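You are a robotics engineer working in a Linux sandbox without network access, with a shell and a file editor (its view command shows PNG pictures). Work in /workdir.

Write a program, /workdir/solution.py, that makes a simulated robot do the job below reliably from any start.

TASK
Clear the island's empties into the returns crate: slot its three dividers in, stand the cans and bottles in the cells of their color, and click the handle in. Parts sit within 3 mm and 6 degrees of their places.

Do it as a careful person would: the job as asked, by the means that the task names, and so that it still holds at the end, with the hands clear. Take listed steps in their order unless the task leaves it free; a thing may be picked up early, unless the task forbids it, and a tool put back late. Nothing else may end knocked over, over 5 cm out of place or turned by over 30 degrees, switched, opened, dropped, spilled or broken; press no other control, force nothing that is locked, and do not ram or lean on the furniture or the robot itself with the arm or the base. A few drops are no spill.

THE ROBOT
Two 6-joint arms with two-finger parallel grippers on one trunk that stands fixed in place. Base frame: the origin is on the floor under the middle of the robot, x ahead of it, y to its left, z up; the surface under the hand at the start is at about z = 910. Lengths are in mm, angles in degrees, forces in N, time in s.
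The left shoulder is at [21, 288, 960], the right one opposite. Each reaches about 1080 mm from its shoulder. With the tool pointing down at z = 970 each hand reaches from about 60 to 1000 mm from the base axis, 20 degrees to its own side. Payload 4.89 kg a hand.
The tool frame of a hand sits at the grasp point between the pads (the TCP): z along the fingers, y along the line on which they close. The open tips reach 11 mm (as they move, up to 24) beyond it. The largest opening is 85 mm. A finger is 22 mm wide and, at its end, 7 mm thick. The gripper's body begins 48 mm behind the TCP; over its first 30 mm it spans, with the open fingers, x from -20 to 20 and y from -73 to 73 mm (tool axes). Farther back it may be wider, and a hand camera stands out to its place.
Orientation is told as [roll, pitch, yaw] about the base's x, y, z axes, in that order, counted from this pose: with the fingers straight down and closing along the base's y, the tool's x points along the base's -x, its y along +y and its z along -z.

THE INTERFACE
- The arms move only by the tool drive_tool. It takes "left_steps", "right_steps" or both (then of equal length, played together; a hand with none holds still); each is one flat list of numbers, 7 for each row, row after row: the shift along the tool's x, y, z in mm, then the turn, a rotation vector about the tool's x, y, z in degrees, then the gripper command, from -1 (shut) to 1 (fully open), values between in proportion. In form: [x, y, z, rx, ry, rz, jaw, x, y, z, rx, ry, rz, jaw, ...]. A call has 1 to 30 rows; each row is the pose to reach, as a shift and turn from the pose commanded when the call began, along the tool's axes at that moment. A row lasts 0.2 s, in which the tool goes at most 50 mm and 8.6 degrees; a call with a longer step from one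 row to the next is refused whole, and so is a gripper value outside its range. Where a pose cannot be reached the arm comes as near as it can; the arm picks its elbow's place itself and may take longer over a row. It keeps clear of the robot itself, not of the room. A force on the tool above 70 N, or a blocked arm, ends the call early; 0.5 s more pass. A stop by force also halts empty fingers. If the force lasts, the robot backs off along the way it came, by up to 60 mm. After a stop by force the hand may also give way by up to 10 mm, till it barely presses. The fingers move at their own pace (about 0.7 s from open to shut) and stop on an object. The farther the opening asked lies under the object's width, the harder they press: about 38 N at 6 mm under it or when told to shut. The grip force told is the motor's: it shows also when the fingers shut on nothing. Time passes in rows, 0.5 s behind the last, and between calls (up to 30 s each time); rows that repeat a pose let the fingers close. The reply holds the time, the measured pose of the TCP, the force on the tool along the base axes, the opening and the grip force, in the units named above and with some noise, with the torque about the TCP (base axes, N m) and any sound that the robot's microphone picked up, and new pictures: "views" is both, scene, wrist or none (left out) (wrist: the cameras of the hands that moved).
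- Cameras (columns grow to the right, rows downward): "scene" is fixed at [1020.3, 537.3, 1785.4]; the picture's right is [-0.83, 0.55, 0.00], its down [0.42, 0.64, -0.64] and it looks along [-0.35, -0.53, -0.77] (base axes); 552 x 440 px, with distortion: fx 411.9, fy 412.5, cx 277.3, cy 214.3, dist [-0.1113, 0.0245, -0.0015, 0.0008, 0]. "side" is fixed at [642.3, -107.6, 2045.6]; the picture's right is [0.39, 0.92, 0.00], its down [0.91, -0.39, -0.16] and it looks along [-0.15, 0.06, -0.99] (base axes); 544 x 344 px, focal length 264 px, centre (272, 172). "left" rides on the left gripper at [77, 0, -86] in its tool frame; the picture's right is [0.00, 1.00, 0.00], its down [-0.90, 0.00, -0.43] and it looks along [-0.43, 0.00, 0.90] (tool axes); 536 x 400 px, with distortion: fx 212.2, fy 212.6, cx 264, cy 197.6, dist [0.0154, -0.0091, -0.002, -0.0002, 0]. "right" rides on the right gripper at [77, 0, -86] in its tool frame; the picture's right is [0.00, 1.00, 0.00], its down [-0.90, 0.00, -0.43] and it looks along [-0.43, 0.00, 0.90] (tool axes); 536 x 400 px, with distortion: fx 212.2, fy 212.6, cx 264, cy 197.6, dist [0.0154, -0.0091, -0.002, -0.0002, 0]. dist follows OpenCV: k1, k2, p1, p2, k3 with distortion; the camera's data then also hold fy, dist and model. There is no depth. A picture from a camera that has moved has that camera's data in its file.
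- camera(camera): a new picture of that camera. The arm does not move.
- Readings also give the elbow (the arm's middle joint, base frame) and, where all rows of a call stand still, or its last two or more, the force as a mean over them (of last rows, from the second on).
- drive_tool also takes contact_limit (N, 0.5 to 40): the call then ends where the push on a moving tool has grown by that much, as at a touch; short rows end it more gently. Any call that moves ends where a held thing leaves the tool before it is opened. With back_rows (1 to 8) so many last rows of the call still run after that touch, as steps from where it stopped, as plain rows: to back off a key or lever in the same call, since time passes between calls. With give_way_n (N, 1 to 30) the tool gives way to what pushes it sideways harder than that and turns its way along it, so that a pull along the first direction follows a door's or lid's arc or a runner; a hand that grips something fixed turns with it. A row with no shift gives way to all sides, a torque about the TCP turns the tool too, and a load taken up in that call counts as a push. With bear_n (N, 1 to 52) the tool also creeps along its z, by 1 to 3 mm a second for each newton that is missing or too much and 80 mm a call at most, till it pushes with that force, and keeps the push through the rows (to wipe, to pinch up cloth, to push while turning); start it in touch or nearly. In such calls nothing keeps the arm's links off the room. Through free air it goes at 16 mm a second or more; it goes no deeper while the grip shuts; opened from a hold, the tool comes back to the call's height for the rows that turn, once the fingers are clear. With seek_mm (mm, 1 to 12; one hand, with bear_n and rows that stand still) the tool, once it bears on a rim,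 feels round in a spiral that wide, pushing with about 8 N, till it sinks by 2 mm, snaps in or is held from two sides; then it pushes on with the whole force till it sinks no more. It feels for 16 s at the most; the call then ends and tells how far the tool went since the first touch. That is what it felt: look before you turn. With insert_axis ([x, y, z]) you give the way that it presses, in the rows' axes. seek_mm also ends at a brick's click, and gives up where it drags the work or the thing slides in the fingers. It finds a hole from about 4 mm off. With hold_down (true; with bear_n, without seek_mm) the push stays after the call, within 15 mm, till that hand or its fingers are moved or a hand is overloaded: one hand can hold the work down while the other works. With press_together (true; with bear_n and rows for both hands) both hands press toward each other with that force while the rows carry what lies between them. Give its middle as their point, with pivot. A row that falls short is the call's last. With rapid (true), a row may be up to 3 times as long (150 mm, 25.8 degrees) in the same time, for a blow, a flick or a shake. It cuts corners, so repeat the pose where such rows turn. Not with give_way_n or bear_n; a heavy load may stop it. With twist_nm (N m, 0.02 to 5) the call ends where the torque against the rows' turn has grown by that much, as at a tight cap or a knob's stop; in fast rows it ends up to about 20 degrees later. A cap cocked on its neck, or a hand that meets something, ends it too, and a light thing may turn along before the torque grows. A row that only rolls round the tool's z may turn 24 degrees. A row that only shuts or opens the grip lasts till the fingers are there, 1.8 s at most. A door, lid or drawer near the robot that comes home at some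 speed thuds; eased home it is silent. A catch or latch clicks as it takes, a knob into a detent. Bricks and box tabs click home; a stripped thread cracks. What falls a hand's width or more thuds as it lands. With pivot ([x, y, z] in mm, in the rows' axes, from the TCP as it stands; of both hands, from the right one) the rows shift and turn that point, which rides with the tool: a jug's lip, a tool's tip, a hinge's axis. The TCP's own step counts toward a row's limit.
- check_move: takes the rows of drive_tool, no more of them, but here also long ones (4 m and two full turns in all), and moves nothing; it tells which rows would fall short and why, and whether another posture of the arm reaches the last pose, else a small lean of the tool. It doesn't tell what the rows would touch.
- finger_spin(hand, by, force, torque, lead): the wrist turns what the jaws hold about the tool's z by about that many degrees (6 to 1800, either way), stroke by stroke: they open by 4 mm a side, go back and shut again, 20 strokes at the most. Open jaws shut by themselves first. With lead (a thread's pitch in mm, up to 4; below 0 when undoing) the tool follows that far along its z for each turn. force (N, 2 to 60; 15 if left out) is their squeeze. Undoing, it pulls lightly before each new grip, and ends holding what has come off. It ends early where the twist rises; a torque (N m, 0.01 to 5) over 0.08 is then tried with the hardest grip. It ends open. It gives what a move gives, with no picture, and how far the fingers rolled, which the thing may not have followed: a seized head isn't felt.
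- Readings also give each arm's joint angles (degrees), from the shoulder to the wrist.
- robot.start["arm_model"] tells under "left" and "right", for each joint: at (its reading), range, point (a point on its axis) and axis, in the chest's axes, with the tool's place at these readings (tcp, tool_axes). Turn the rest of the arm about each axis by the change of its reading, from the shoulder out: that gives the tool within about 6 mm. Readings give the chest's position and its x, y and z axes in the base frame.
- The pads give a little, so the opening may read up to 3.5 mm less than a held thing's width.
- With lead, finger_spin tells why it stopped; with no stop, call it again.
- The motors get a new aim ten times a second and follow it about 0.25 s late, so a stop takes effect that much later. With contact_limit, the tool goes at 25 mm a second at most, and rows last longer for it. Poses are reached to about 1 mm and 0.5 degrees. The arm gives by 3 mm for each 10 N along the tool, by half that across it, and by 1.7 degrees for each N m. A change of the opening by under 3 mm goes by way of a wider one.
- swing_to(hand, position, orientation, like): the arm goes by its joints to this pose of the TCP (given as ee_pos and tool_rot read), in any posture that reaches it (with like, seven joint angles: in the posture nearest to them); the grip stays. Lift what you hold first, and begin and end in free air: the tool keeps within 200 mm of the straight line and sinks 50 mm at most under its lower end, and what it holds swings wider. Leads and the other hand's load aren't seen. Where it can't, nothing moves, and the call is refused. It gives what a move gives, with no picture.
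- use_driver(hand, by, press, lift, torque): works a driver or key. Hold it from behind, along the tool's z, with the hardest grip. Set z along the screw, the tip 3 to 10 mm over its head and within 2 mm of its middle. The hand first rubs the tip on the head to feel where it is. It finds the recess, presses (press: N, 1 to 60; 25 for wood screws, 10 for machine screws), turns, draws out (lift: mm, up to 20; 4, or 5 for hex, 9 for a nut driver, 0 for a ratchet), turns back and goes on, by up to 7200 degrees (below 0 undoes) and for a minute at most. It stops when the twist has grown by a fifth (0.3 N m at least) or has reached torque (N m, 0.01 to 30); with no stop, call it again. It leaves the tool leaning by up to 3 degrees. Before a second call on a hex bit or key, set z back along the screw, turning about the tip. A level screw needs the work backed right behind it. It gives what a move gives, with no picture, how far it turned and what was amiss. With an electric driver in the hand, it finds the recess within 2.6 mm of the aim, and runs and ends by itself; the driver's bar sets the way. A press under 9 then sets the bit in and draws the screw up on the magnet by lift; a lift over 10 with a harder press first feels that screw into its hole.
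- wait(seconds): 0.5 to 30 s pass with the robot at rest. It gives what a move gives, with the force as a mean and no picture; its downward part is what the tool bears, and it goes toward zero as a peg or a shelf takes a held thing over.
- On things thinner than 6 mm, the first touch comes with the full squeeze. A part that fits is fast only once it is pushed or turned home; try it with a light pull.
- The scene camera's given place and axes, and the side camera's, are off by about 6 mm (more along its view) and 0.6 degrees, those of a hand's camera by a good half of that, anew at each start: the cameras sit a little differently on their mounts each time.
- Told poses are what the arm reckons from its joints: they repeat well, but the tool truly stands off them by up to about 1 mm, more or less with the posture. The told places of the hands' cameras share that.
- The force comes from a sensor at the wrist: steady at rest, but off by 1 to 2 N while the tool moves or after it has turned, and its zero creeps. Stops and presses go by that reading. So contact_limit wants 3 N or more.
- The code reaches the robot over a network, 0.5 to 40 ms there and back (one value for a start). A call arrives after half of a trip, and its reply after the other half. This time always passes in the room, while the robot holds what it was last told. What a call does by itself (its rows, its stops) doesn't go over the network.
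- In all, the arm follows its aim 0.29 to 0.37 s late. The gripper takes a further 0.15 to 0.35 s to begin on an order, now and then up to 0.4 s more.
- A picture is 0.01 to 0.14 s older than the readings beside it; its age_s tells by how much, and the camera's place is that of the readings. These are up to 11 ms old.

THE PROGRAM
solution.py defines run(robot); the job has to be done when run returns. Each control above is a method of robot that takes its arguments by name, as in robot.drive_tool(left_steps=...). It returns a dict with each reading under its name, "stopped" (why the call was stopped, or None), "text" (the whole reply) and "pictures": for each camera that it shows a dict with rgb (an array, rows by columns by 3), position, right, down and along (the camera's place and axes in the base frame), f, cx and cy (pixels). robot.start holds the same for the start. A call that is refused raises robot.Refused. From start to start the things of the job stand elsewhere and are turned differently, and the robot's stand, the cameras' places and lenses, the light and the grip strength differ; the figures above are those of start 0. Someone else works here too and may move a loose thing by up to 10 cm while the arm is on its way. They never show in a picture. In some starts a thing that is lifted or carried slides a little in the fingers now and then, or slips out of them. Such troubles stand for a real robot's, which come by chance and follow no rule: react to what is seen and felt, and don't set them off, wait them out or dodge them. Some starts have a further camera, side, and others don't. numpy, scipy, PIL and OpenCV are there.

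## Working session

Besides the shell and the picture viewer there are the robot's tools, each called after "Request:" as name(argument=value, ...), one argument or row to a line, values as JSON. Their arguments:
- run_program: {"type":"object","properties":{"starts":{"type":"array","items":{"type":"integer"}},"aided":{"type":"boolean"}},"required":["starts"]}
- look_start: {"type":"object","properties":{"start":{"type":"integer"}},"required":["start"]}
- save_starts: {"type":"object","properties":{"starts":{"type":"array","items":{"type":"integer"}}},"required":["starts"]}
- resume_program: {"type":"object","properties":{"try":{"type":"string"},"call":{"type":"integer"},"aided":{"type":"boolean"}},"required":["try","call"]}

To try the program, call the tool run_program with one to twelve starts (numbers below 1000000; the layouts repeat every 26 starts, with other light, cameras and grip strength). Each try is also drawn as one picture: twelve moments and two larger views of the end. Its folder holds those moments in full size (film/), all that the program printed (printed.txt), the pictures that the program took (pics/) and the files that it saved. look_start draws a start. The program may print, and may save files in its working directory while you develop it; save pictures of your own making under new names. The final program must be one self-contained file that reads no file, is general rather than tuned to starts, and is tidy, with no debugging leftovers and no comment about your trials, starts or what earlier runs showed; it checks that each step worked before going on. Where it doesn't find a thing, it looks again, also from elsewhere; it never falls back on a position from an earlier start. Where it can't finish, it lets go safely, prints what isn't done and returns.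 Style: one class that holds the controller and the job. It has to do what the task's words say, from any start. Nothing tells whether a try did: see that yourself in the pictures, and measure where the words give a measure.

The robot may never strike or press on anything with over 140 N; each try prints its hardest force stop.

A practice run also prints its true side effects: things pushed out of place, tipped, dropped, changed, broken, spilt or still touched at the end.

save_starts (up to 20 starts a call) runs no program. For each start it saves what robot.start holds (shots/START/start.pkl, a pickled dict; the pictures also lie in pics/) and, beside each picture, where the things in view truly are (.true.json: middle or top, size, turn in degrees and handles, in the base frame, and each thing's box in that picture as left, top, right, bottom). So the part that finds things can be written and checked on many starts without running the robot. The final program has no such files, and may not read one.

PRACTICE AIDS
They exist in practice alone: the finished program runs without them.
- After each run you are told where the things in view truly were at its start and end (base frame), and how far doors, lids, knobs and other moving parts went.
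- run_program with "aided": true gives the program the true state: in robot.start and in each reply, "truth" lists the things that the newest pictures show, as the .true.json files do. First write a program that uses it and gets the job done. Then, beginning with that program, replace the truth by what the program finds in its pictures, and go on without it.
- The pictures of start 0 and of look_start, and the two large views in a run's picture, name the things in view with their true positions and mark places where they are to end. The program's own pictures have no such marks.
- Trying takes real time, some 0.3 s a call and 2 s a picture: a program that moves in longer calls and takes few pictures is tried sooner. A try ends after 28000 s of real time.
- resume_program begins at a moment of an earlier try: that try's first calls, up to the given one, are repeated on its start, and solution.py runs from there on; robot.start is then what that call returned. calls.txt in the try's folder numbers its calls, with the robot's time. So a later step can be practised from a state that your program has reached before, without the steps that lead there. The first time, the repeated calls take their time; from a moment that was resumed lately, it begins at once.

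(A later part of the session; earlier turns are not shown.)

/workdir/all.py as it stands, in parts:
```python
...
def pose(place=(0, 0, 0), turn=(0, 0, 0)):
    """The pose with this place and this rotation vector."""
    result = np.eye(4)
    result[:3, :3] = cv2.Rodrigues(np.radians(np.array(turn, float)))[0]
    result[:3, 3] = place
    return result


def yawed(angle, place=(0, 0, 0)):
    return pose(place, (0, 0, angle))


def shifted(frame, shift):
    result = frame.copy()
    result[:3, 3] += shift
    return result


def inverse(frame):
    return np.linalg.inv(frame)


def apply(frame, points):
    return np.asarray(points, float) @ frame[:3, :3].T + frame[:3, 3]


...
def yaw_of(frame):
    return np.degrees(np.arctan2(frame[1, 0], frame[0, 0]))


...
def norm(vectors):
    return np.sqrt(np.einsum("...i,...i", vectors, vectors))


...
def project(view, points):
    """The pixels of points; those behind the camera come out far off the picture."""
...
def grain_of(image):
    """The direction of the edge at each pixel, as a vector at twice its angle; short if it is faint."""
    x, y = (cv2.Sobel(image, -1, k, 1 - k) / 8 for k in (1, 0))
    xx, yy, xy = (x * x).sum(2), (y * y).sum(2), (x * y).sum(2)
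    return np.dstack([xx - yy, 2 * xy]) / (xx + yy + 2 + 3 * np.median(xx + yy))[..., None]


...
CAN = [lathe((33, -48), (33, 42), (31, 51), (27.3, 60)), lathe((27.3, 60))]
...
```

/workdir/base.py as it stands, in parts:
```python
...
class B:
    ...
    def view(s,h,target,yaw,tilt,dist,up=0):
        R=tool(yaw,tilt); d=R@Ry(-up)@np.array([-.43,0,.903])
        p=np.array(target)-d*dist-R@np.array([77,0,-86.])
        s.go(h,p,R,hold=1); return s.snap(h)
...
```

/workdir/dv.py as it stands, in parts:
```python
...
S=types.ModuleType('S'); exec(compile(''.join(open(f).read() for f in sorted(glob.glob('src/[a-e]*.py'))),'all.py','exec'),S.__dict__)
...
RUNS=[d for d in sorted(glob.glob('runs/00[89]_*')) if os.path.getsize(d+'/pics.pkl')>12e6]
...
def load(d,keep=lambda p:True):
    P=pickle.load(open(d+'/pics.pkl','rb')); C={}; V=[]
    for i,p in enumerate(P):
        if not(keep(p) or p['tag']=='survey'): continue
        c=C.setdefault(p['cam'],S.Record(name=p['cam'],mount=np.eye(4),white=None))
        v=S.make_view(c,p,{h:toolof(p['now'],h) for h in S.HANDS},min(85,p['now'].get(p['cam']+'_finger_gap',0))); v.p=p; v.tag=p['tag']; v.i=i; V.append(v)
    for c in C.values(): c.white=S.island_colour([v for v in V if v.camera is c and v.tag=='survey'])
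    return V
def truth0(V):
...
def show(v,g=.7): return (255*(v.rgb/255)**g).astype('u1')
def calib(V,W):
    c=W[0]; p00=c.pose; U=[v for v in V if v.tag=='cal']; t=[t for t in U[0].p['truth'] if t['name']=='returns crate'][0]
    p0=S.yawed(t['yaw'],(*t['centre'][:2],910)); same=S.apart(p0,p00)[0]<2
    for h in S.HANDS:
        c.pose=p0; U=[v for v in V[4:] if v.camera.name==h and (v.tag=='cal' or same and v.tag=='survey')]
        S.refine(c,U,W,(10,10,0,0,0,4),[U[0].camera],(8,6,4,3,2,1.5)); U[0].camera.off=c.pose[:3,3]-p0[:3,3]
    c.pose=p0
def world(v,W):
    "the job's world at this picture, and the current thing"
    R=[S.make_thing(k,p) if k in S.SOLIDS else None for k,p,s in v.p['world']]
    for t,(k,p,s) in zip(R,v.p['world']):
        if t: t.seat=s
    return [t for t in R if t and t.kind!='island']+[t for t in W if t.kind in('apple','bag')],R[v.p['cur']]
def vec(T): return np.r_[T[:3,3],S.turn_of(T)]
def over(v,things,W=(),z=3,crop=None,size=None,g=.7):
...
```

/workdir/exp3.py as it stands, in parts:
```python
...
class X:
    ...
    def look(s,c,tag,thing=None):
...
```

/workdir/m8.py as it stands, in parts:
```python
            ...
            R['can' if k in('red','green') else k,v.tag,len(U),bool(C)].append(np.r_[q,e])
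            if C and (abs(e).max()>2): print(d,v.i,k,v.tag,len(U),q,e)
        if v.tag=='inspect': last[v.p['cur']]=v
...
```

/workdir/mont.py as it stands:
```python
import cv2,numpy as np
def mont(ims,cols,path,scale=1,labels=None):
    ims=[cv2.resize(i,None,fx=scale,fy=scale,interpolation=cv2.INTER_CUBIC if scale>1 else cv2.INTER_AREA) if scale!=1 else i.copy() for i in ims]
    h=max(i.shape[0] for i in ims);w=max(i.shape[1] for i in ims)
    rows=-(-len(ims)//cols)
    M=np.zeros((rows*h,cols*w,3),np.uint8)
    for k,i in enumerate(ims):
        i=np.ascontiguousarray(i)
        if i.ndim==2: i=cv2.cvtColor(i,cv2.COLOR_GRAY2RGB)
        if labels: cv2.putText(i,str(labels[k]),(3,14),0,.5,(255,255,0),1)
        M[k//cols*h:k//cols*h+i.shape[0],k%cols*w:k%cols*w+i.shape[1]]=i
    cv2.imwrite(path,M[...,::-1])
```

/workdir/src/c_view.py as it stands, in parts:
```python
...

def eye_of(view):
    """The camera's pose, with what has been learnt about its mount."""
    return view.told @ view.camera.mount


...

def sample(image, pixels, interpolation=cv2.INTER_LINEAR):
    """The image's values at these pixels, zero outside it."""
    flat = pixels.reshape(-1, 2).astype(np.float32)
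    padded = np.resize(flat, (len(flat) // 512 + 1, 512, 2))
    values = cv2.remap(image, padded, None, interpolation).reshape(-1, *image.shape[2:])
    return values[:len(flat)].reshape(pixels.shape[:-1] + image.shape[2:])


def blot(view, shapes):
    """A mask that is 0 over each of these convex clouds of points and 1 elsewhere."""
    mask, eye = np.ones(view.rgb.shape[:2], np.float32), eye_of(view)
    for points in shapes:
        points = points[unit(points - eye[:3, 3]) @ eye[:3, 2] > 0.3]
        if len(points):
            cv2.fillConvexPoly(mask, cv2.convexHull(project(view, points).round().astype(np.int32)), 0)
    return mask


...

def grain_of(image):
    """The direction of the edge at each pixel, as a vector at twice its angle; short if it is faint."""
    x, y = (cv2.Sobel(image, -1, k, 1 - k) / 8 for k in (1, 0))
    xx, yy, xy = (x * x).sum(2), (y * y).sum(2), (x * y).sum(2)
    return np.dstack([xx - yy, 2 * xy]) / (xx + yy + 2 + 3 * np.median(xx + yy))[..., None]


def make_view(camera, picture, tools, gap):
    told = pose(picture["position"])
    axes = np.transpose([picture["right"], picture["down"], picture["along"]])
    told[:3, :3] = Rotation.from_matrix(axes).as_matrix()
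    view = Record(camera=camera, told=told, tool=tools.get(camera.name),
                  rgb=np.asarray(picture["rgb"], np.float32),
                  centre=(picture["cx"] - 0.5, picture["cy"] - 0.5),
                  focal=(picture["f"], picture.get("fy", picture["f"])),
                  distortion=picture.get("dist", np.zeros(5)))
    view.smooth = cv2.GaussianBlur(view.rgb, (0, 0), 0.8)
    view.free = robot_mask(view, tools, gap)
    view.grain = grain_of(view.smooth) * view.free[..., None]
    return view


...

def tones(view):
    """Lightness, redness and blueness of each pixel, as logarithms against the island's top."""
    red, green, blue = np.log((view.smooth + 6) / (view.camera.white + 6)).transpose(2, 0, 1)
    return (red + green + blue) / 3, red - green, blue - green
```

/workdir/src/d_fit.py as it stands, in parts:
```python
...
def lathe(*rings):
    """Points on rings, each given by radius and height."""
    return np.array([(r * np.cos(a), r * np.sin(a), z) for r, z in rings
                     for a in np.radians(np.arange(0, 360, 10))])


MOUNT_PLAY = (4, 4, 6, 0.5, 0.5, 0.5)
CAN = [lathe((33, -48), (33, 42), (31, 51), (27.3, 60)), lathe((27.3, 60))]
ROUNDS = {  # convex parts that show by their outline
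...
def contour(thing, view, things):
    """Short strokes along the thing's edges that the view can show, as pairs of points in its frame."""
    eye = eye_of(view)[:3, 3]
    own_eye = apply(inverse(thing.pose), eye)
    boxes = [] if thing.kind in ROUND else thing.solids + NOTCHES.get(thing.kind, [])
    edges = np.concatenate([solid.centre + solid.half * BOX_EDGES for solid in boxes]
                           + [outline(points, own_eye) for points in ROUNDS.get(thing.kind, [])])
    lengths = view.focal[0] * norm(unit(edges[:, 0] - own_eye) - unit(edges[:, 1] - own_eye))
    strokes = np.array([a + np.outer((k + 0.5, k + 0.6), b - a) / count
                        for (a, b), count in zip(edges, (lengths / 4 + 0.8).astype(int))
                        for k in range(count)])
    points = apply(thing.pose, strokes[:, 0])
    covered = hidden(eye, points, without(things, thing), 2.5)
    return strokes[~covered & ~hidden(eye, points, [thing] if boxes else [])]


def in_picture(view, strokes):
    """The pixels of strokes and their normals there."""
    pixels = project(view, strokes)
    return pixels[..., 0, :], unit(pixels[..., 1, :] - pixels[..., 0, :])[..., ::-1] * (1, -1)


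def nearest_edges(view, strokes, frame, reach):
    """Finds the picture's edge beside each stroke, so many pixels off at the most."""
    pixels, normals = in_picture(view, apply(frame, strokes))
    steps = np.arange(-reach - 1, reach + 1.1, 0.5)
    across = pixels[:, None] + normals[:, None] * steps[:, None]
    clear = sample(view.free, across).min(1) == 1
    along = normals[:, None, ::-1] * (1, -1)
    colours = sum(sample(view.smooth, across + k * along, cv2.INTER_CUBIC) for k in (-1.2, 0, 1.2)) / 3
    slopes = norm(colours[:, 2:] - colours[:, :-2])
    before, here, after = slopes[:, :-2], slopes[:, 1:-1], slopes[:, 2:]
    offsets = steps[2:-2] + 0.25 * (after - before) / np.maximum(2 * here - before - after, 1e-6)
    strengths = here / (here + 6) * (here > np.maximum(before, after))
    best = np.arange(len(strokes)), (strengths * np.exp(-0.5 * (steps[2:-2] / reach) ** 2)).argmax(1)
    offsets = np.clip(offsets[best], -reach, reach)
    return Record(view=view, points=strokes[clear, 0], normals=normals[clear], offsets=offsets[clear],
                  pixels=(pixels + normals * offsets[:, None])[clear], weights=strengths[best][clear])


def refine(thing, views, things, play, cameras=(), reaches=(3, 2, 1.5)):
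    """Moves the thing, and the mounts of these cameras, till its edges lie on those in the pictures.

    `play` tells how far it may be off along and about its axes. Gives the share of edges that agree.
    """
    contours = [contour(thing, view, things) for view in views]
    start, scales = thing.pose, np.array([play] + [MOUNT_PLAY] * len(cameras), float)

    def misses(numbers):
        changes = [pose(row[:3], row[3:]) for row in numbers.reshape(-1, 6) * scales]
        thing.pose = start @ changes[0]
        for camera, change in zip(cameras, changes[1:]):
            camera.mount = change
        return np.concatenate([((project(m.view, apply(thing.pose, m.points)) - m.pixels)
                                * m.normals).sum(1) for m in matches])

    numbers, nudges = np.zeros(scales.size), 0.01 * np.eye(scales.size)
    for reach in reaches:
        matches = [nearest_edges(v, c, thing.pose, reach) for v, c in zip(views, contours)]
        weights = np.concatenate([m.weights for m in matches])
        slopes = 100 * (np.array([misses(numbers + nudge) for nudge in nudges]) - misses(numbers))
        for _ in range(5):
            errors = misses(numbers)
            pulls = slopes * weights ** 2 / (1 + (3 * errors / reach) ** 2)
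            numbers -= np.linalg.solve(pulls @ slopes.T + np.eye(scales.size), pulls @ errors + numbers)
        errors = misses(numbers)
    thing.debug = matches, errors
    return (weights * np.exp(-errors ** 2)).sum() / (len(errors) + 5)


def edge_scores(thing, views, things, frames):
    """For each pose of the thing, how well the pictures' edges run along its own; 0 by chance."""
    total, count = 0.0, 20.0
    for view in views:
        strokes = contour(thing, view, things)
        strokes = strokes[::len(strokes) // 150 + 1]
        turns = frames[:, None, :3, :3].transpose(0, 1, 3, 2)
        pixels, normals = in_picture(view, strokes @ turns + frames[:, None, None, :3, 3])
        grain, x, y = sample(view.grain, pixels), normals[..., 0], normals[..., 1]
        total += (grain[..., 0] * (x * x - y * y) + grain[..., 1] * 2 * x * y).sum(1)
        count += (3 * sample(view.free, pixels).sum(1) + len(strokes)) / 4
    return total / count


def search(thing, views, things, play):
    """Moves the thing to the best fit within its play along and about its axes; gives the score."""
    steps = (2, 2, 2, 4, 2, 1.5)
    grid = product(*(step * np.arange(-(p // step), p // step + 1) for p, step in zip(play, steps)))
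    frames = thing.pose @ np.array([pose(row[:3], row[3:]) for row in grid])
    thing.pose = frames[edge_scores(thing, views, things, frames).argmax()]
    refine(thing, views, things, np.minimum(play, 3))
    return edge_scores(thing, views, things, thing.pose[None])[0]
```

View /workdir/v/a.png

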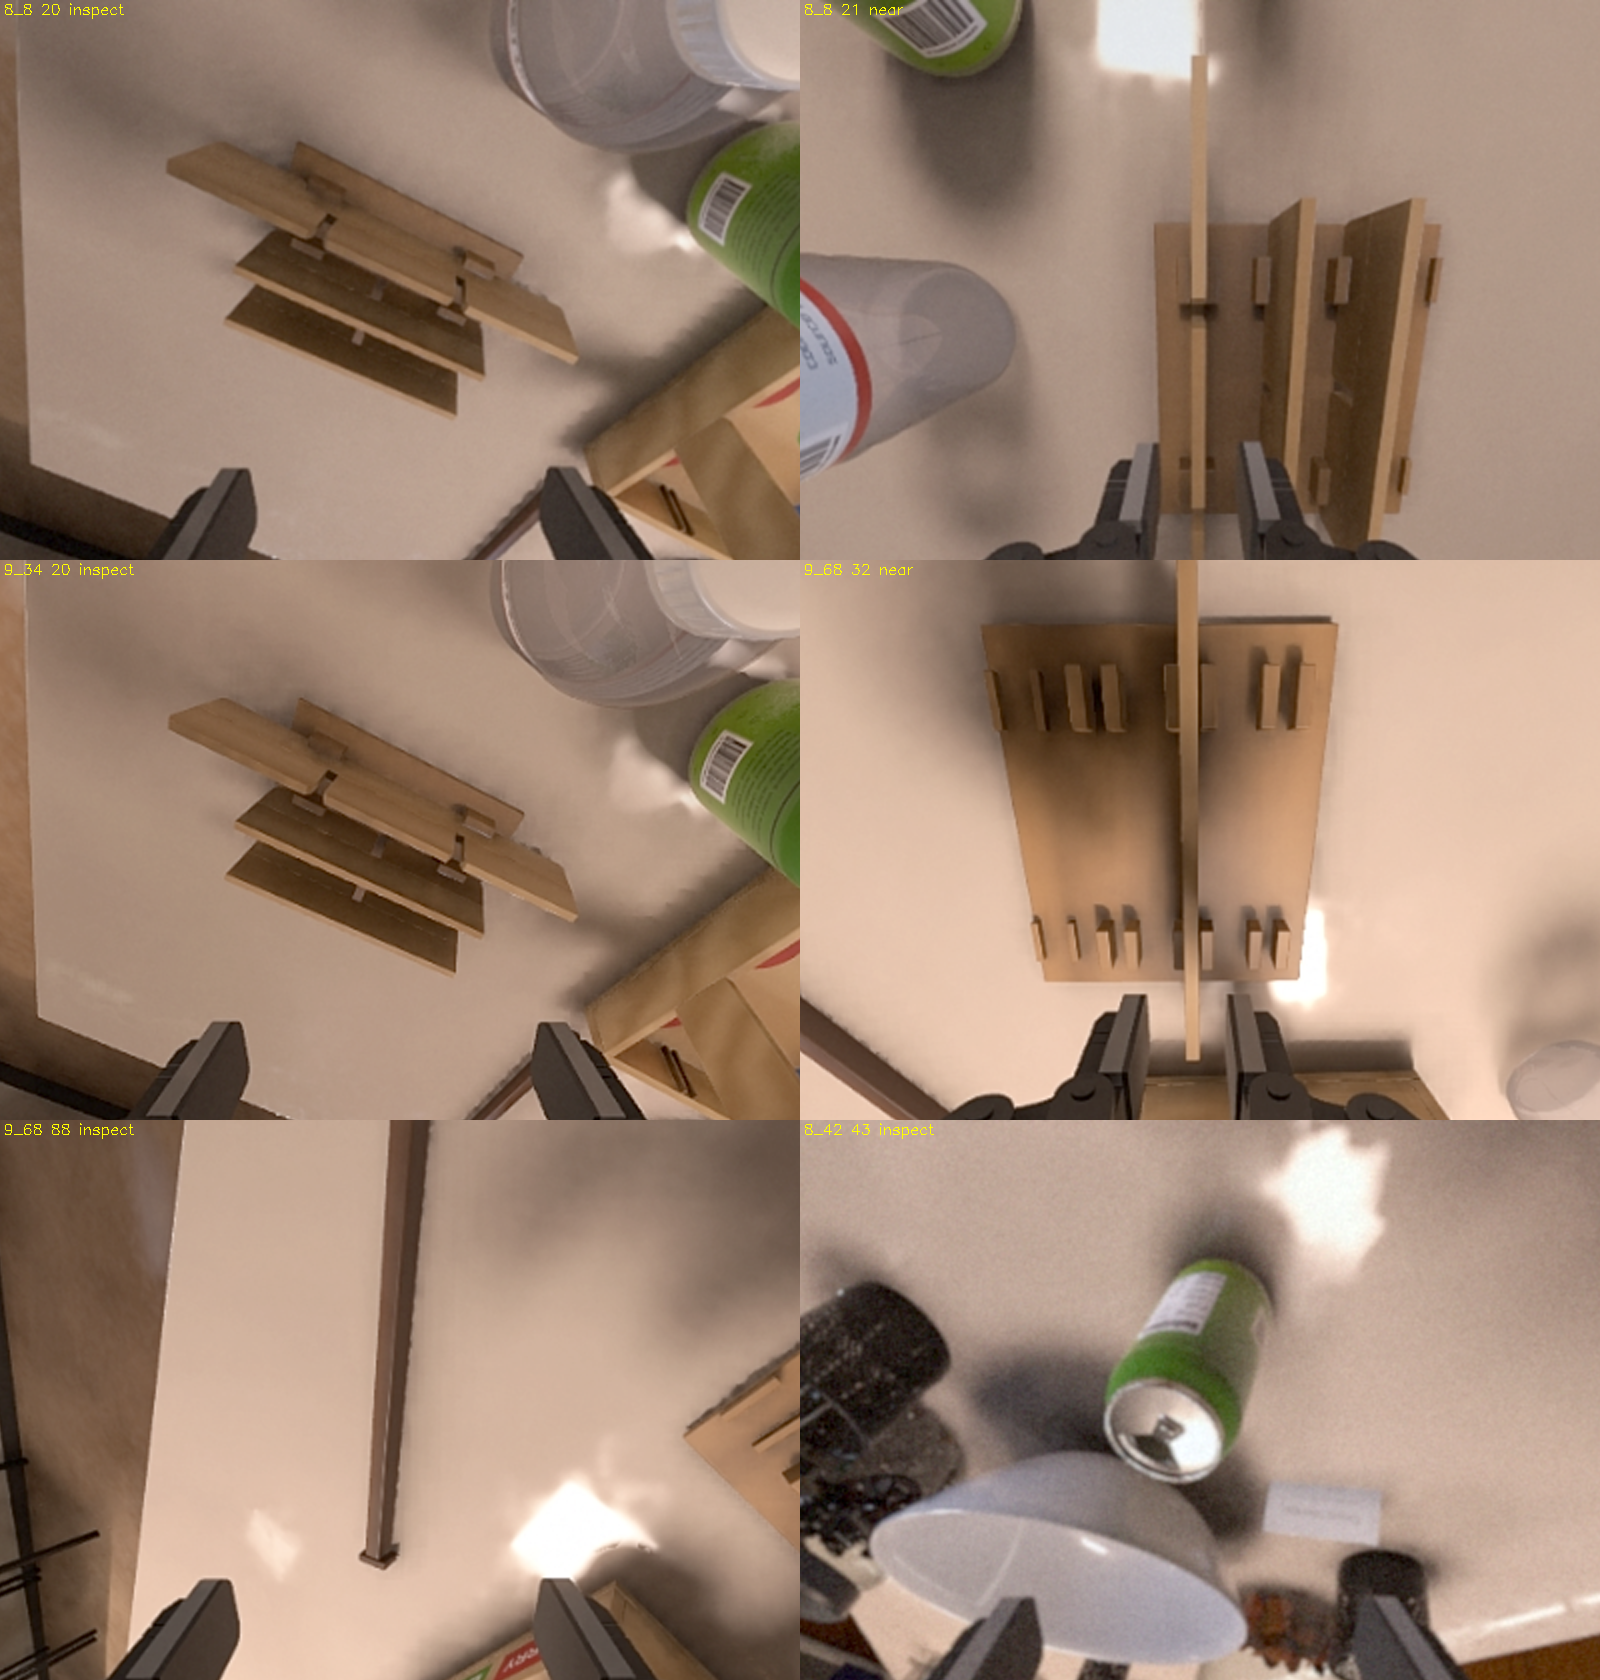

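```bash
cd /workdir && python - <<'E'
s=open('src/d_fit.py').read()
a=s.index('def search(')
s=s[:a]+'''def search(thing, views, things, play):
    """Moves the thing to the best fit within its play along and about its axes; gives the score.

    Few edges tell the place of a slim thing along its length, so that gets a finer second look.
    """
    for steps in ((2, 2, 2, 4, 2, 1.5), (0.5, 99, 99, 99, 99, 99)):
        grid = product(*(step * np.arange(-(p // step), p // step + 1) for p, step in zip(play, steps)))
        frames = thing.pose @ np.array([pose(row[:3], row[3:]) for row in grid])
        thing.pose = frames[edge_scores(thing, views, things, frames).argmax()]
        refine(thing, views, things, np.minimum(play, 3), reaches=(1.5 + steps[0], 2, 1.5))
    return edge_scores(thing, views, things, thing.pose[None])[0]
'''
s=s.replace("strokes = strokes[::len(strokes) // 150 + 1]","strokes = strokes[::len(strokes) * len(frames) // 150000 + 1]")
s=s.replace("(lengths / 4 + 0.8)","(lengths / 3 + 0.8)")
open('src/d_fit.py','w').write(s)
E
cat > m5.py <<'E'
from dv import *
I=[];L=[]
for a in sys.argv[1:]:
    r,ii=a.split(':'); ii=eval(ii+',')
    V=load('runs/00'+r.replace('_','_start'),lambda p:p['tag'] not in['xx']); W0=truth0(V); calib(V,W0)
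    for v in V:
        if v.i in ii:
            W,t=world(v,W0); C=[x for x in v.p['truth'] if S.norm(x['centre']-t.pose[:3,3])<4]; t.pose=p0=S.shifted(S.pose(C[0]['centre']),v.camera.off); L.append(f'{r} {v.i} {v.tag}')
            z=4; im=over(v,[t],W,z); S.search(t,[v],W,(30,30,0,0,0,0)); print(C[0]['centre'],t.pose[:3,3],v.camera.off,W[0].pose[:3,3])
            for u in ((S.project(v,S.apply(t.pose,t.debug[0][0].points))+.5)*z-.5).round().astype(int): cv2.circle(im,tuple(map(int,u)),1,(255,255,0),-1)
            c=S.project(v,t.pose[:3,3]+(0,0,25))*z; I.append(cv2.getRectSubPix(im,(480,640),(int(c[0])+.5,int(c[1])+.5)))
mont(I,4,'v/a.png',1,L)
E
python m5.py 8_42:43,54 9_49:38,49
```

```text
[688.0, 526.0, 971.0] [686.77 531.03 971.  ] [0.07 0.48 0.  ] [721.  63. 910.]
[763.0, 409.0, 971.0] [765.42 407.96 971.  ] [0.07 0.48 0.  ] [721.  63. 910.]
[380.0, -17.0, 971.0] [382.29 -18.82 971.  ] [0.29 0.49 0.  ] [680. 171. 910.]
[764.0, 393.0, 971.0] [767.13 391.58 971.  ] [0.29 0.49 0.  ] [680. 171. 910.]
```

View /workdir/v/a.png

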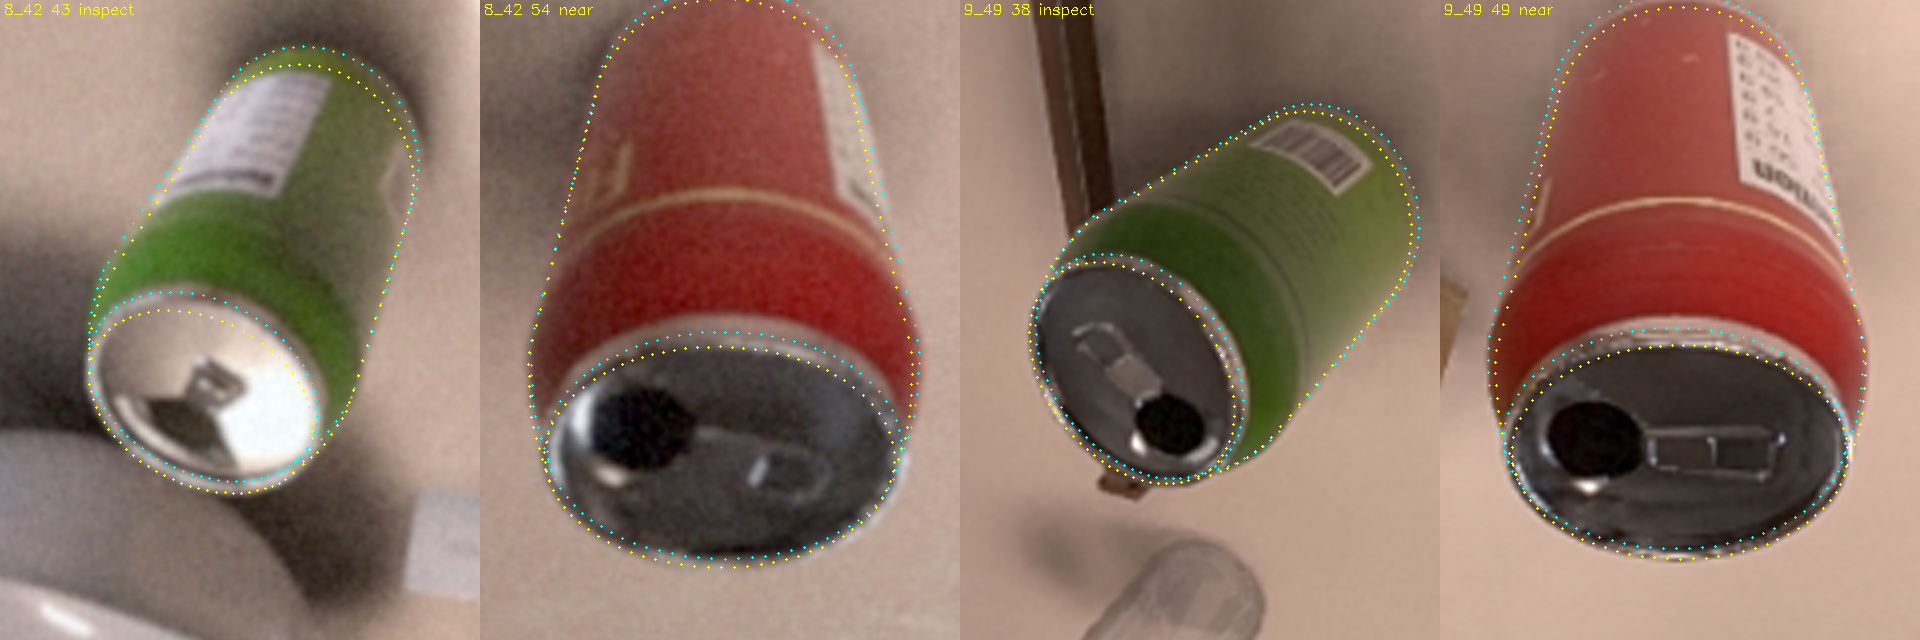

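```bash
cd /workdir && cat > m7.py <<'E'
from dv import *
D=[]
for d in RUNS:
    V=load(d,lambda p:p['tag'] in['cal','inspect','near']); W0=truth0(V); calib(V,W0)
    for v in V:
        if v.tag not in('inspect','near'): continue
        W,t=world(v,W0)
        C=[x for x in v.p['truth'] if S.norm(x['centre']-t.pose[:3,3])<4]
        if C and t.kind in('red','green'): v.p=None; v.rgb=v.smooth; D.append((v,W,t,S.yawed(S.yaw_of(v.tool),C[0]['centre']+v.camera.off)))
L=S.lathe
for lo,hi,bot,sh in [((27.3,56.5),(27.6,61.5),(33,-48),(31,51)),((27.3,56.5),(27.6,62.2),(33,-48),(31,51)),((27.3,57.5),(27.6,61.5),(33,-48),(31,51)),((27.3,56.5),(27.6,61.5),(32.5,-47),(31.5,50)),((27.3,56.5),(27.6,60.8),(32.5,-47),(31.5,50)),((27.3,56.5),(27.6,61.5),(32.5,-50),(31.5,50))]:
    S.CAN[:]=[L(bot,(33,42),sh,hi),L(lo,hi)]; E=[]
    for v,W,t,p0 in D:
        t.pose=p0@S.pose((1,1,0)); q=S.search(t,[v],W,(8,8,0,0,0,0)); E.append(np.r_[q,vec(S.inverse(p0)@t.pose)[:2],np.median(abs(t.debug[1]))])
    E=np.array(E); n=np.array([d[0].tag=='near' for d in D]); print(lo,hi,bot,sh,*[(E[m].mean(0),E[m,1:3].std(0),abs(E[m,1:3]).max(0)) for m in(n,~n)])
E
python m7.py | sed 's/array//g'
```

```text
(27.3, 56.5) (27.6, 61.5) (33, -48) (31, 51) (([0.75, 0.03, 0.14, 0.44]), ([0.75, 0.59]), ([2.62, 1.44])) (([ 0.73, -0.05, -0.09,  0.45]), ([0.94, 0.95]), ([2.53, 2.88]))
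(27.3, 56.5) (27.6, 62.2) (33, -48) (31, 51) (([0.75, 0.2 , 0.09, 0.49]), ([0.75, 0.55]), ([2.76, 1.43])) (([ 0.72, -0.05, -0.08,  0.49]), ([1.06, 1.07]), ([3.07, 3.32]))
(27.3, 57.5) (27.6, 61.5) (33, -48) (31, 51) (([0.75, 0.28, 0.13, 0.46]), ([0.9 , 0.59]), ([2.62, 1.45])) (([ 0.73,  0.05, -0.09,  0.43]), ([1.03, 1.01]), ([2.52, 2.4 ]))
(27.3, 56.5) (27.6, 61.5) (32.5, -47) (31.5, 50) (([0.76, 0.03, 0.14, 0.45]), ([0.72, 0.61]), ([2.01, 1.6 ])) (([ 0.74, -0.03, -0.15,  0.43]), ([1.07, 1.02]), ([2.57, 2.9 ]))
(27.3, 56.5) (27.6, 60.8) (32.5, -47) (31.5, 50) (([ 0.75, -0.05,  0.12,  0.49]), ([0.7 , 0.63]), ([2.35, 1.66])) (([ 0.74, -0.15, -0.08,  0.44]), ([0.93, 0.88]), ([3.66, 2.24]))
(27.3, 56.5) (27.6, 61.5) (32.5, -50) (31.5, 50) (([ 0.75, -0.02,  0.15,  0.43]), ([0.94, 0.61]), ([4.83, 1.6 ])) (([ 0.73, -0.06, -0.07,  0.44]), ([0.93, 0.93]), ([2.54, 2.73]))
```

```bash
cd /workdir && python - <<'E'
s=open('m7.py').read()
a=s.index('for lo,hi')
s=s[:a]+'''for wl,lg,lo,hi,bot,sh in [(wl,lg,(27.3,56.5),(27.6,61.5),(32.7,-48),(31.5,50)) for wl,lg in((1,0),(.3,0),(.1,0),(.3,1),(.1,1),(0,1))]:
    S.CAN[:]=[L(bot,(33,42),sh,hi),L(lo,hi)]; E=[]
    for v,W,t,p0 in D:
        x=100*np.log(v.rgb+20) if lg else v.rgb; m=x.mean(2,keepdims=True); v.smooth=(x-m+wl*m).astype('f4'); v.grain=S.grain_of(v.smooth)*v.free[...,None]
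        t.pose=p0@S.pose((1,1,0)); q=S.search(t,[v],W,(8,8,0,0,0,0)); E.append(np.r_[q,vec(S.inverse(p0)@t.pose)[:2],np.median(abs(t.debug[1]))])
    E=np.array(E); n=np.array([d[0].tag=='near' for d in D]); print(wl,lg,*[(E[m].mean(0),E[m,1:3].std(0),abs(E[m,1:3]).max(0)) for m in(n,~n)])
'''
open('m7.py','w').write(s)
E
python m7.py | sed 's/array//g'
```

```text
1 0 (([0.76, 0.03, 0.13, 0.44]), ([0.78, 0.61]), ([2.29, 1.6 ])) (([ 0.73, -0.05, -0.1 ,  0.45]), ([0.99, 0.99]), ([2.56, 2.74]))
0.3 0 (([0.79, 0.13, 0.07, 0.39]), ([0.76, 0.58]), ([2.26, 1.73])) (([ 0.77, -0.07, -0.13,  0.39]), ([0.92, 0.94]), ([2.54, 2.81]))
0.1 0 (([0.77, 0.08, 0.01, 0.34]), ([0.71, 0.5 ]), ([2.44, 1.4 ])) (([ 0.77, -0.14, -0.05,  0.33]), ([0.74, 0.65]), ([2.24, 1.76]))
0.3 1 (([0.77, 0.23, 0.07, 0.48]), ([0.97, 0.54]), ([2.9 , 1.46])) (([ 0.74,  0.04, -0.07,  0.58]), ([1.28, 1.23]), ([3.48, 3.23]))
0.1 1 (([0.75, 0.27, 0.01, 0.53]), ([0.93, 0.59]), ([3.04, 1.98])) (([ 0.71, -0.09,  0.05,  0.6 ]), ([1.13, 1.08]), ([3.05, 2.78]))
0 1 (([ 0.67,  0.26, -0.05,  0.58]), ([0.86, 0.57]), ([3.06, 1.46])) (([ 0.61, -0.22,  0.15,  0.64]), ([0.95, 0.86]), ([2.44, 2.01]))
```

```bash
cd /workdir && python - <<'E'
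s=open('src/c_view.py').read()
s=s.replace("    view.grain = grain_of(view.smooth) * view.free[..., None]\n","")
s=s.replace("    view.smooth = cv2.GaussianBlur(view.rgb, (0, 0), 0.8)\n","")
s=s.replace('rgb=np.asarray(picture["rgb"], np.float32),','rgb=cv2.GaussianBlur(np.asarray(picture["rgb"], np.float32), (0, 0), 0.8),')
s=s.replace("view.smooth","view.rgb")
s=s.replace('def grain_of','''def edge_image(view, kind):
    """The picture as it best shows the edges of such a thing: a shiny can shows by hue."""
    return view.rgb - GLOSS.get(kind, 0.0) * view.rgb.mean(2, keepdims=True)


def grain_of''')
s=s.replace('\n\n\ndef eye_of','\n\nGLOSS = {"red": 0.9, "green": 0.9}\n\n\ndef eye_of',1)
open('src/c_view.py','w').write(s)
s=open('src/d_fit.py').read()
s=s.replace("CAN = [lathe((33, -48), (33, 42), (31, 51), (27.3, 60)), lathe((27.3, 60))]","CAN = [lathe((32.7, -48), (33, 42), (31.5, 50), (27.6, 61.5)), lathe((27.3, 56.5), (27.6, 61.5))]")
s=s.replace("def nearest_edges(view, strokes, frame, reach):","def nearest_edges(thing, view, strokes, reach):").replace("in_picture(view, apply(frame, strokes))","in_picture(view, apply(thing.pose, strokes))")
s=s.replace("nearest_edges(v, c, thing.pose, reach)","nearest_edges(thing, v, c, reach)")
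s=s.replace("    along = normals[:, None, ::-1] * (1, -1)\n","    along, image = normals[:, None, ::-1] * (1, -1), edge_image(view, thing.kind)\n").replace("sample(view.smooth,","sample(image,")
s=s.replace("        grain, x, y = sample(view.grain, pixels), normals[..., 0], normals[..., 1]\n","        grain = sample(grain_of(edge_image(view, thing.kind)) * view.free[..., None], pixels)\n        x, y = normals[..., 0], normals[..., 1]\n")
open('src/d_fit.py','w').write(s)
s=open('m8.py').read().replace("for d in RUNS:","for k in('long','short','handle','crate'): S.GLOSS[k]=float(sys.argv[1])\nfor d in RUNS:").replace(">2): print",">2.5): print")
open('m8.py','w').write(s)
E
export OMP_NUM_THREADS=1; (python m8.py 0 > o0.txt &  python m8.py 0.7 > o1.txt; wait); cat o0.txt; grep -v "can\|bottle" o1.txt
```

```text
runs/008_start19 34 long near 1 0.734590712961207 [ 2.7  -0.18  0.31]
runs/008_start22 21 long near 1 0.6969320149580897 [ 2.65  0.24 -0.24]
runs/008_start42 21 long near 1 0.7547122039704407 [7.92 0.43 0.09]
runs/008_start8 72 handle near 1 0.6700201753079025 [-2.35  9.04  0.24]
runs/008_start9 21 long near 1 0.6748179693221413 [-5.32  0.32 -0.5 ]
runs/009_start13 21 long near 1 0.715592860482201 [ 3.3   0.23 -0.24]
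runs/009_start15 72 handle near 1 0.6347934259863189 [ 2.69 -0.21  0.35]
runs/009_start2 21 long near 1 0.7233137529344926 [7.75 0.77 0.13]
runs/009_start20 21 long near 1 0.7530125837721284 [ 7.78 -0.19  0.48]
('bottle', 'inspect', 1, True) 28 q [0.5  0.64 0.7 ] mean [-0.36  0.02  0.  ] std [0.65 0.43 0.  ] max [1.65 0.9  0.  ]
('bottle', 'near', 1, True) 28 q [0.49 0.66 0.83] mean [-0.06 -0.12 -0.  ] std [0.4  0.59 0.  ] max [0.87 1.22 0.  ]
('bottle', 'near', 2, True) 28 q [0.44 0.67 0.79] mean [-0.04 -0.13 -0.  ] std [0.43 0.52 0.  ] max [1.08 1.11 0.  ]
('can', 'inspect', 1, True) 59 q [0.64 0.78 0.85] mean [-0.13 -0.07 -0.  ] std [0.74 0.68 0.  ] max [2.23 1.78 0.  ]
('can', 'near', 1, False) 2 q [0.06 0.08 0.1 ] mean [ 2.35 -3.79  0.  ] std [12.47 23.99  0.  ] max [14.83 27.78  0.  ]
('can', 'near', 1, True) 63 q [0.6  0.78 0.85] mean [0.07 0.   0.  ] std [0.7 0.5 0. ] max [2.43 1.43 0.  ]
('can', 'near', 2, False) 2 q [0.34 0.38 0.42] mean [0.15 0.15 0.  ] std [0.17 0.51 0.  ] max [0.32 0.66 0.  ]
('can', 'near', 2, True) 60 q [0.67 0.81 0.88] mean [0.1  0.01 0.  ] std [0.62 0.47 0.  ] max [2.07 1.08 0.  ]
('handle', 'inspect', 1, True) 19 q [0.62 0.73 0.76] mean [0.08 0.27 0.08] std [0.82 0.89 0.33] max [1.46 2.24 0.85]
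('handle', 'near', 1, True) 21 q [0.5  0.68 0.76] mean [0.19 0.84 0.11] std [1.22 1.89 0.37] max [2.69 9.04 1.1 ]
('handle', 'near', 2, True) 20 q [0.63 0.72 0.77] mean [0.04 0.34 0.12] std [0.87 0.58 0.41] max [2.18 1.74 1.12]
('long', 'inspect', 1, True) 19 q [0.49 0.66 0.69] mean [ 0.17  0.11 -0.01] std [0.49 0.41 0.31] max [1.07 0.74 0.56]
('long', 'near', 1, True) 19 q [0.65 0.7  0.79] mean [ 2.03  0.09 -0.  ] std [3.29 0.44 0.28] max [7.92 0.77 0.5 ]
('long', 'near', 2, True) 19 q [0.64 0.7  0.76] mean [ 0.23  0.09 -0.01] std [0.52 0.4  0.29] max [1.23 0.74 0.53]
('short', 'inspect', 1, False) 1 q [0.43 0.43 0.43] mean [ 4.59 10.62  0.19] std [0. 0. 0.] max [ 4.59 10.62  0.19]
('short', 'inspect', 1, True) 38 q [0.56 0.74 0.8 ] mean [-0.17  0.21 -0.06] std [0.52 0.62 0.36] max [1.32 1.82 1.17]
('short', 'near', 1, True) 39 q [0.66 0.73 0.86] mean [-0.05 -0.01 -0.04] std [0.57 0.54 0.31] max [1.23 1.34 0.8 ]
('short', 'near', 2, True) 39 q [0.66 0.78 0.83] mean [-0.14  0.02 -0.04] std [0.5  0.51 0.31] max [1.15 1.3  0.92]
runs/008_start22 21 long near 1 0.6999470773583928 [ 2.63  0.23 -0.3 ]
runs/008_start42 21 long near 1 0.7314250028656244 [7.96 0.6  0.09]
runs/008_start8 72 handle near 1 0.5798140413303249 [-3.7   8.96  0.25]
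runs/008_start9 21 long near 1 0.6705467492857478 [-5.35  0.35 -0.5 ]
runs/009_start13 21 long near 1 0.6843113739822921 [ 7.14  0.17 -0.22]
runs/009_start15 72 handle near 1 0.6362927895236749 [ 2.95 -0.39  0.31]
runs/009_start2 21 long near 1 0.7107316202711347 [7.72 0.83 0.1 ]
runs/009_start20 21 long near 1 0.7307934705982065 [ 7.89 -0.1   0.49]
runs/009_start34 21 long near 1 0.7000174307511751 [ 8.44 -0.38 -0.27]
runs/009_start34 77 handle near 1 0.6522427372373806 [ 2.55 -0.52  0.23]
('handle', 'inspect', 1, True) 19 q [0.56 0.67 0.74] mean [0.   0.29 0.09] std [0.91 0.76 0.33] max [1.98 2.1  0.85]
('handle', 'near', 1, True) 21 q [0.42 0.62 0.74] mean [0.38 0.75 0.08] std [1.5  1.88 0.29] max [3.7  8.96 0.48]
('handle', 'near', 2, True) 20 q [0.57 0.67 0.72] mean [0.13 0.24 0.09] std [0.84 0.49 0.3 ] max [1.46 1.01 0.47]
('long', 'inspect', 1, True) 19 q [0.46 0.63 0.68] mean [ 0.17  0.15 -0.03] std [0.5  0.37 0.31] max [1.07 0.67 0.57]
('long', 'near', 1, True) 19 q [0.61 0.68 0.78] mean [ 2.28  0.1  -0.02] std [3.85 0.45 0.29] max [8.44 0.83 0.5 ]
('long', 'near', 2, True) 19 q [0.61 0.68 0.75] mean [ 0.18  0.11 -0.02] std [0.49 0.41 0.29] max [0.95 0.77 0.52]
('short', 'inspect', 1, False) 1 q [0.4 0.4 0.4] mean [16.61 10.02 -0.19] std [0. 0. 0.] max [16.61 10.02  0.19]
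('short', 'inspect', 1, True) 38 q [0.52 0.73 0.78] mean [-0.15  0.22 -0.03] std [0.5  0.55 0.28] max [1.38 1.35 0.53]
('short', 'near', 1, True) 39 q [0.64 0.72 0.81] mean [-0.09  0.04 -0.01] std [0.51 0.55 0.26] max [1.02 1.34 0.52]
('short', 'near', 2, True) 39 q [0.67 0.76 0.84] mean [-0.14  0.07 -0.01] std [0.49 0.53 0.26] max [1.13 1.31 0.49]
```

```bash
cd /workdir && python - <<'E'
s=open('src/c_view.py').read()
a=s.index('def tones')
s=s[:a]+'''def ramp(values, none, full):
    return np.clip((values - none) / (full - none), 0, 1)


def stuffs(view):
    """How much each pixel looks like each stuff, judged by its colour against the island's top."""
    red, green, blue = np.log((view.rgb + 6) / (view.camera.white + 6)).transpose(2, 0, 1)
    light, warm, cool = (red + green + blue) / 3, red - green, blue - green
    grey = ramp(np.hypot(warm, cool), 0.2, 0.1) * ramp(light, -1.1, -0.8)
    tint = cv2.GaussianBlur(cool - warm / 2, (0, 0), 1)
    return {
        "red": ramp(warm, 0.3, 0.5) * ramp(cool, -0.4, -0.2),
        "green": ramp(warm, 0.02, -0.08) * ramp(cool, -0.15, -0.3),
        "blue": ramp(warm, -0.1, -0.25) * ramp(cool, 0.15, 0.3),
        "wood": ramp(np.abs(warm - 0.2), 0.2, 0.1) * ramp(np.abs(cool + 0.4), 0.3, 0.2),
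        "brown": ramp(light, -0.4, -0.7) * ramp(np.abs(warm - 0.22), 0.2, 0.13) * ramp(cool, -0.3, -0.18),
        "clear": grey * ramp(tint, 0.015, 0.05) * ramp(light, 0.25, 0.0),
        "top": grey * np.maximum(ramp(np.abs(tint), 0.09, 0.04), ramp(view.rgb.min(2), 225, 245)),
    }
'''
open('src/c_view.py','w').write(s)
E
cat > m5.py <<'E'
from dv import *
I=[];L=[]
for r in eval(sys.argv[1]):
    V=load(RUNS[r],lambda p:False)
    for v in V[6],V[-4],V[-1]:
        s=S.stuffs(v); col=dict(red=(255,0,0),green=(0,255,0),blue=(0,0,255),wood=(255,200,0),brown=(255,0,255),clear=(0,200,200),top=(110,110,110))
        I.append(np.hstack([show(v),(np.clip(sum(s[k][...,None]*col[k] for k in s),0,255)*(.3+.7*v.free[...,None])).astype('u1')])[:340])
mont([I[i] for i in(0,3,1,4,2,5)],2,'v/a.png',.9)
E
python m5.py 5,14
```

```text
(no output)
```

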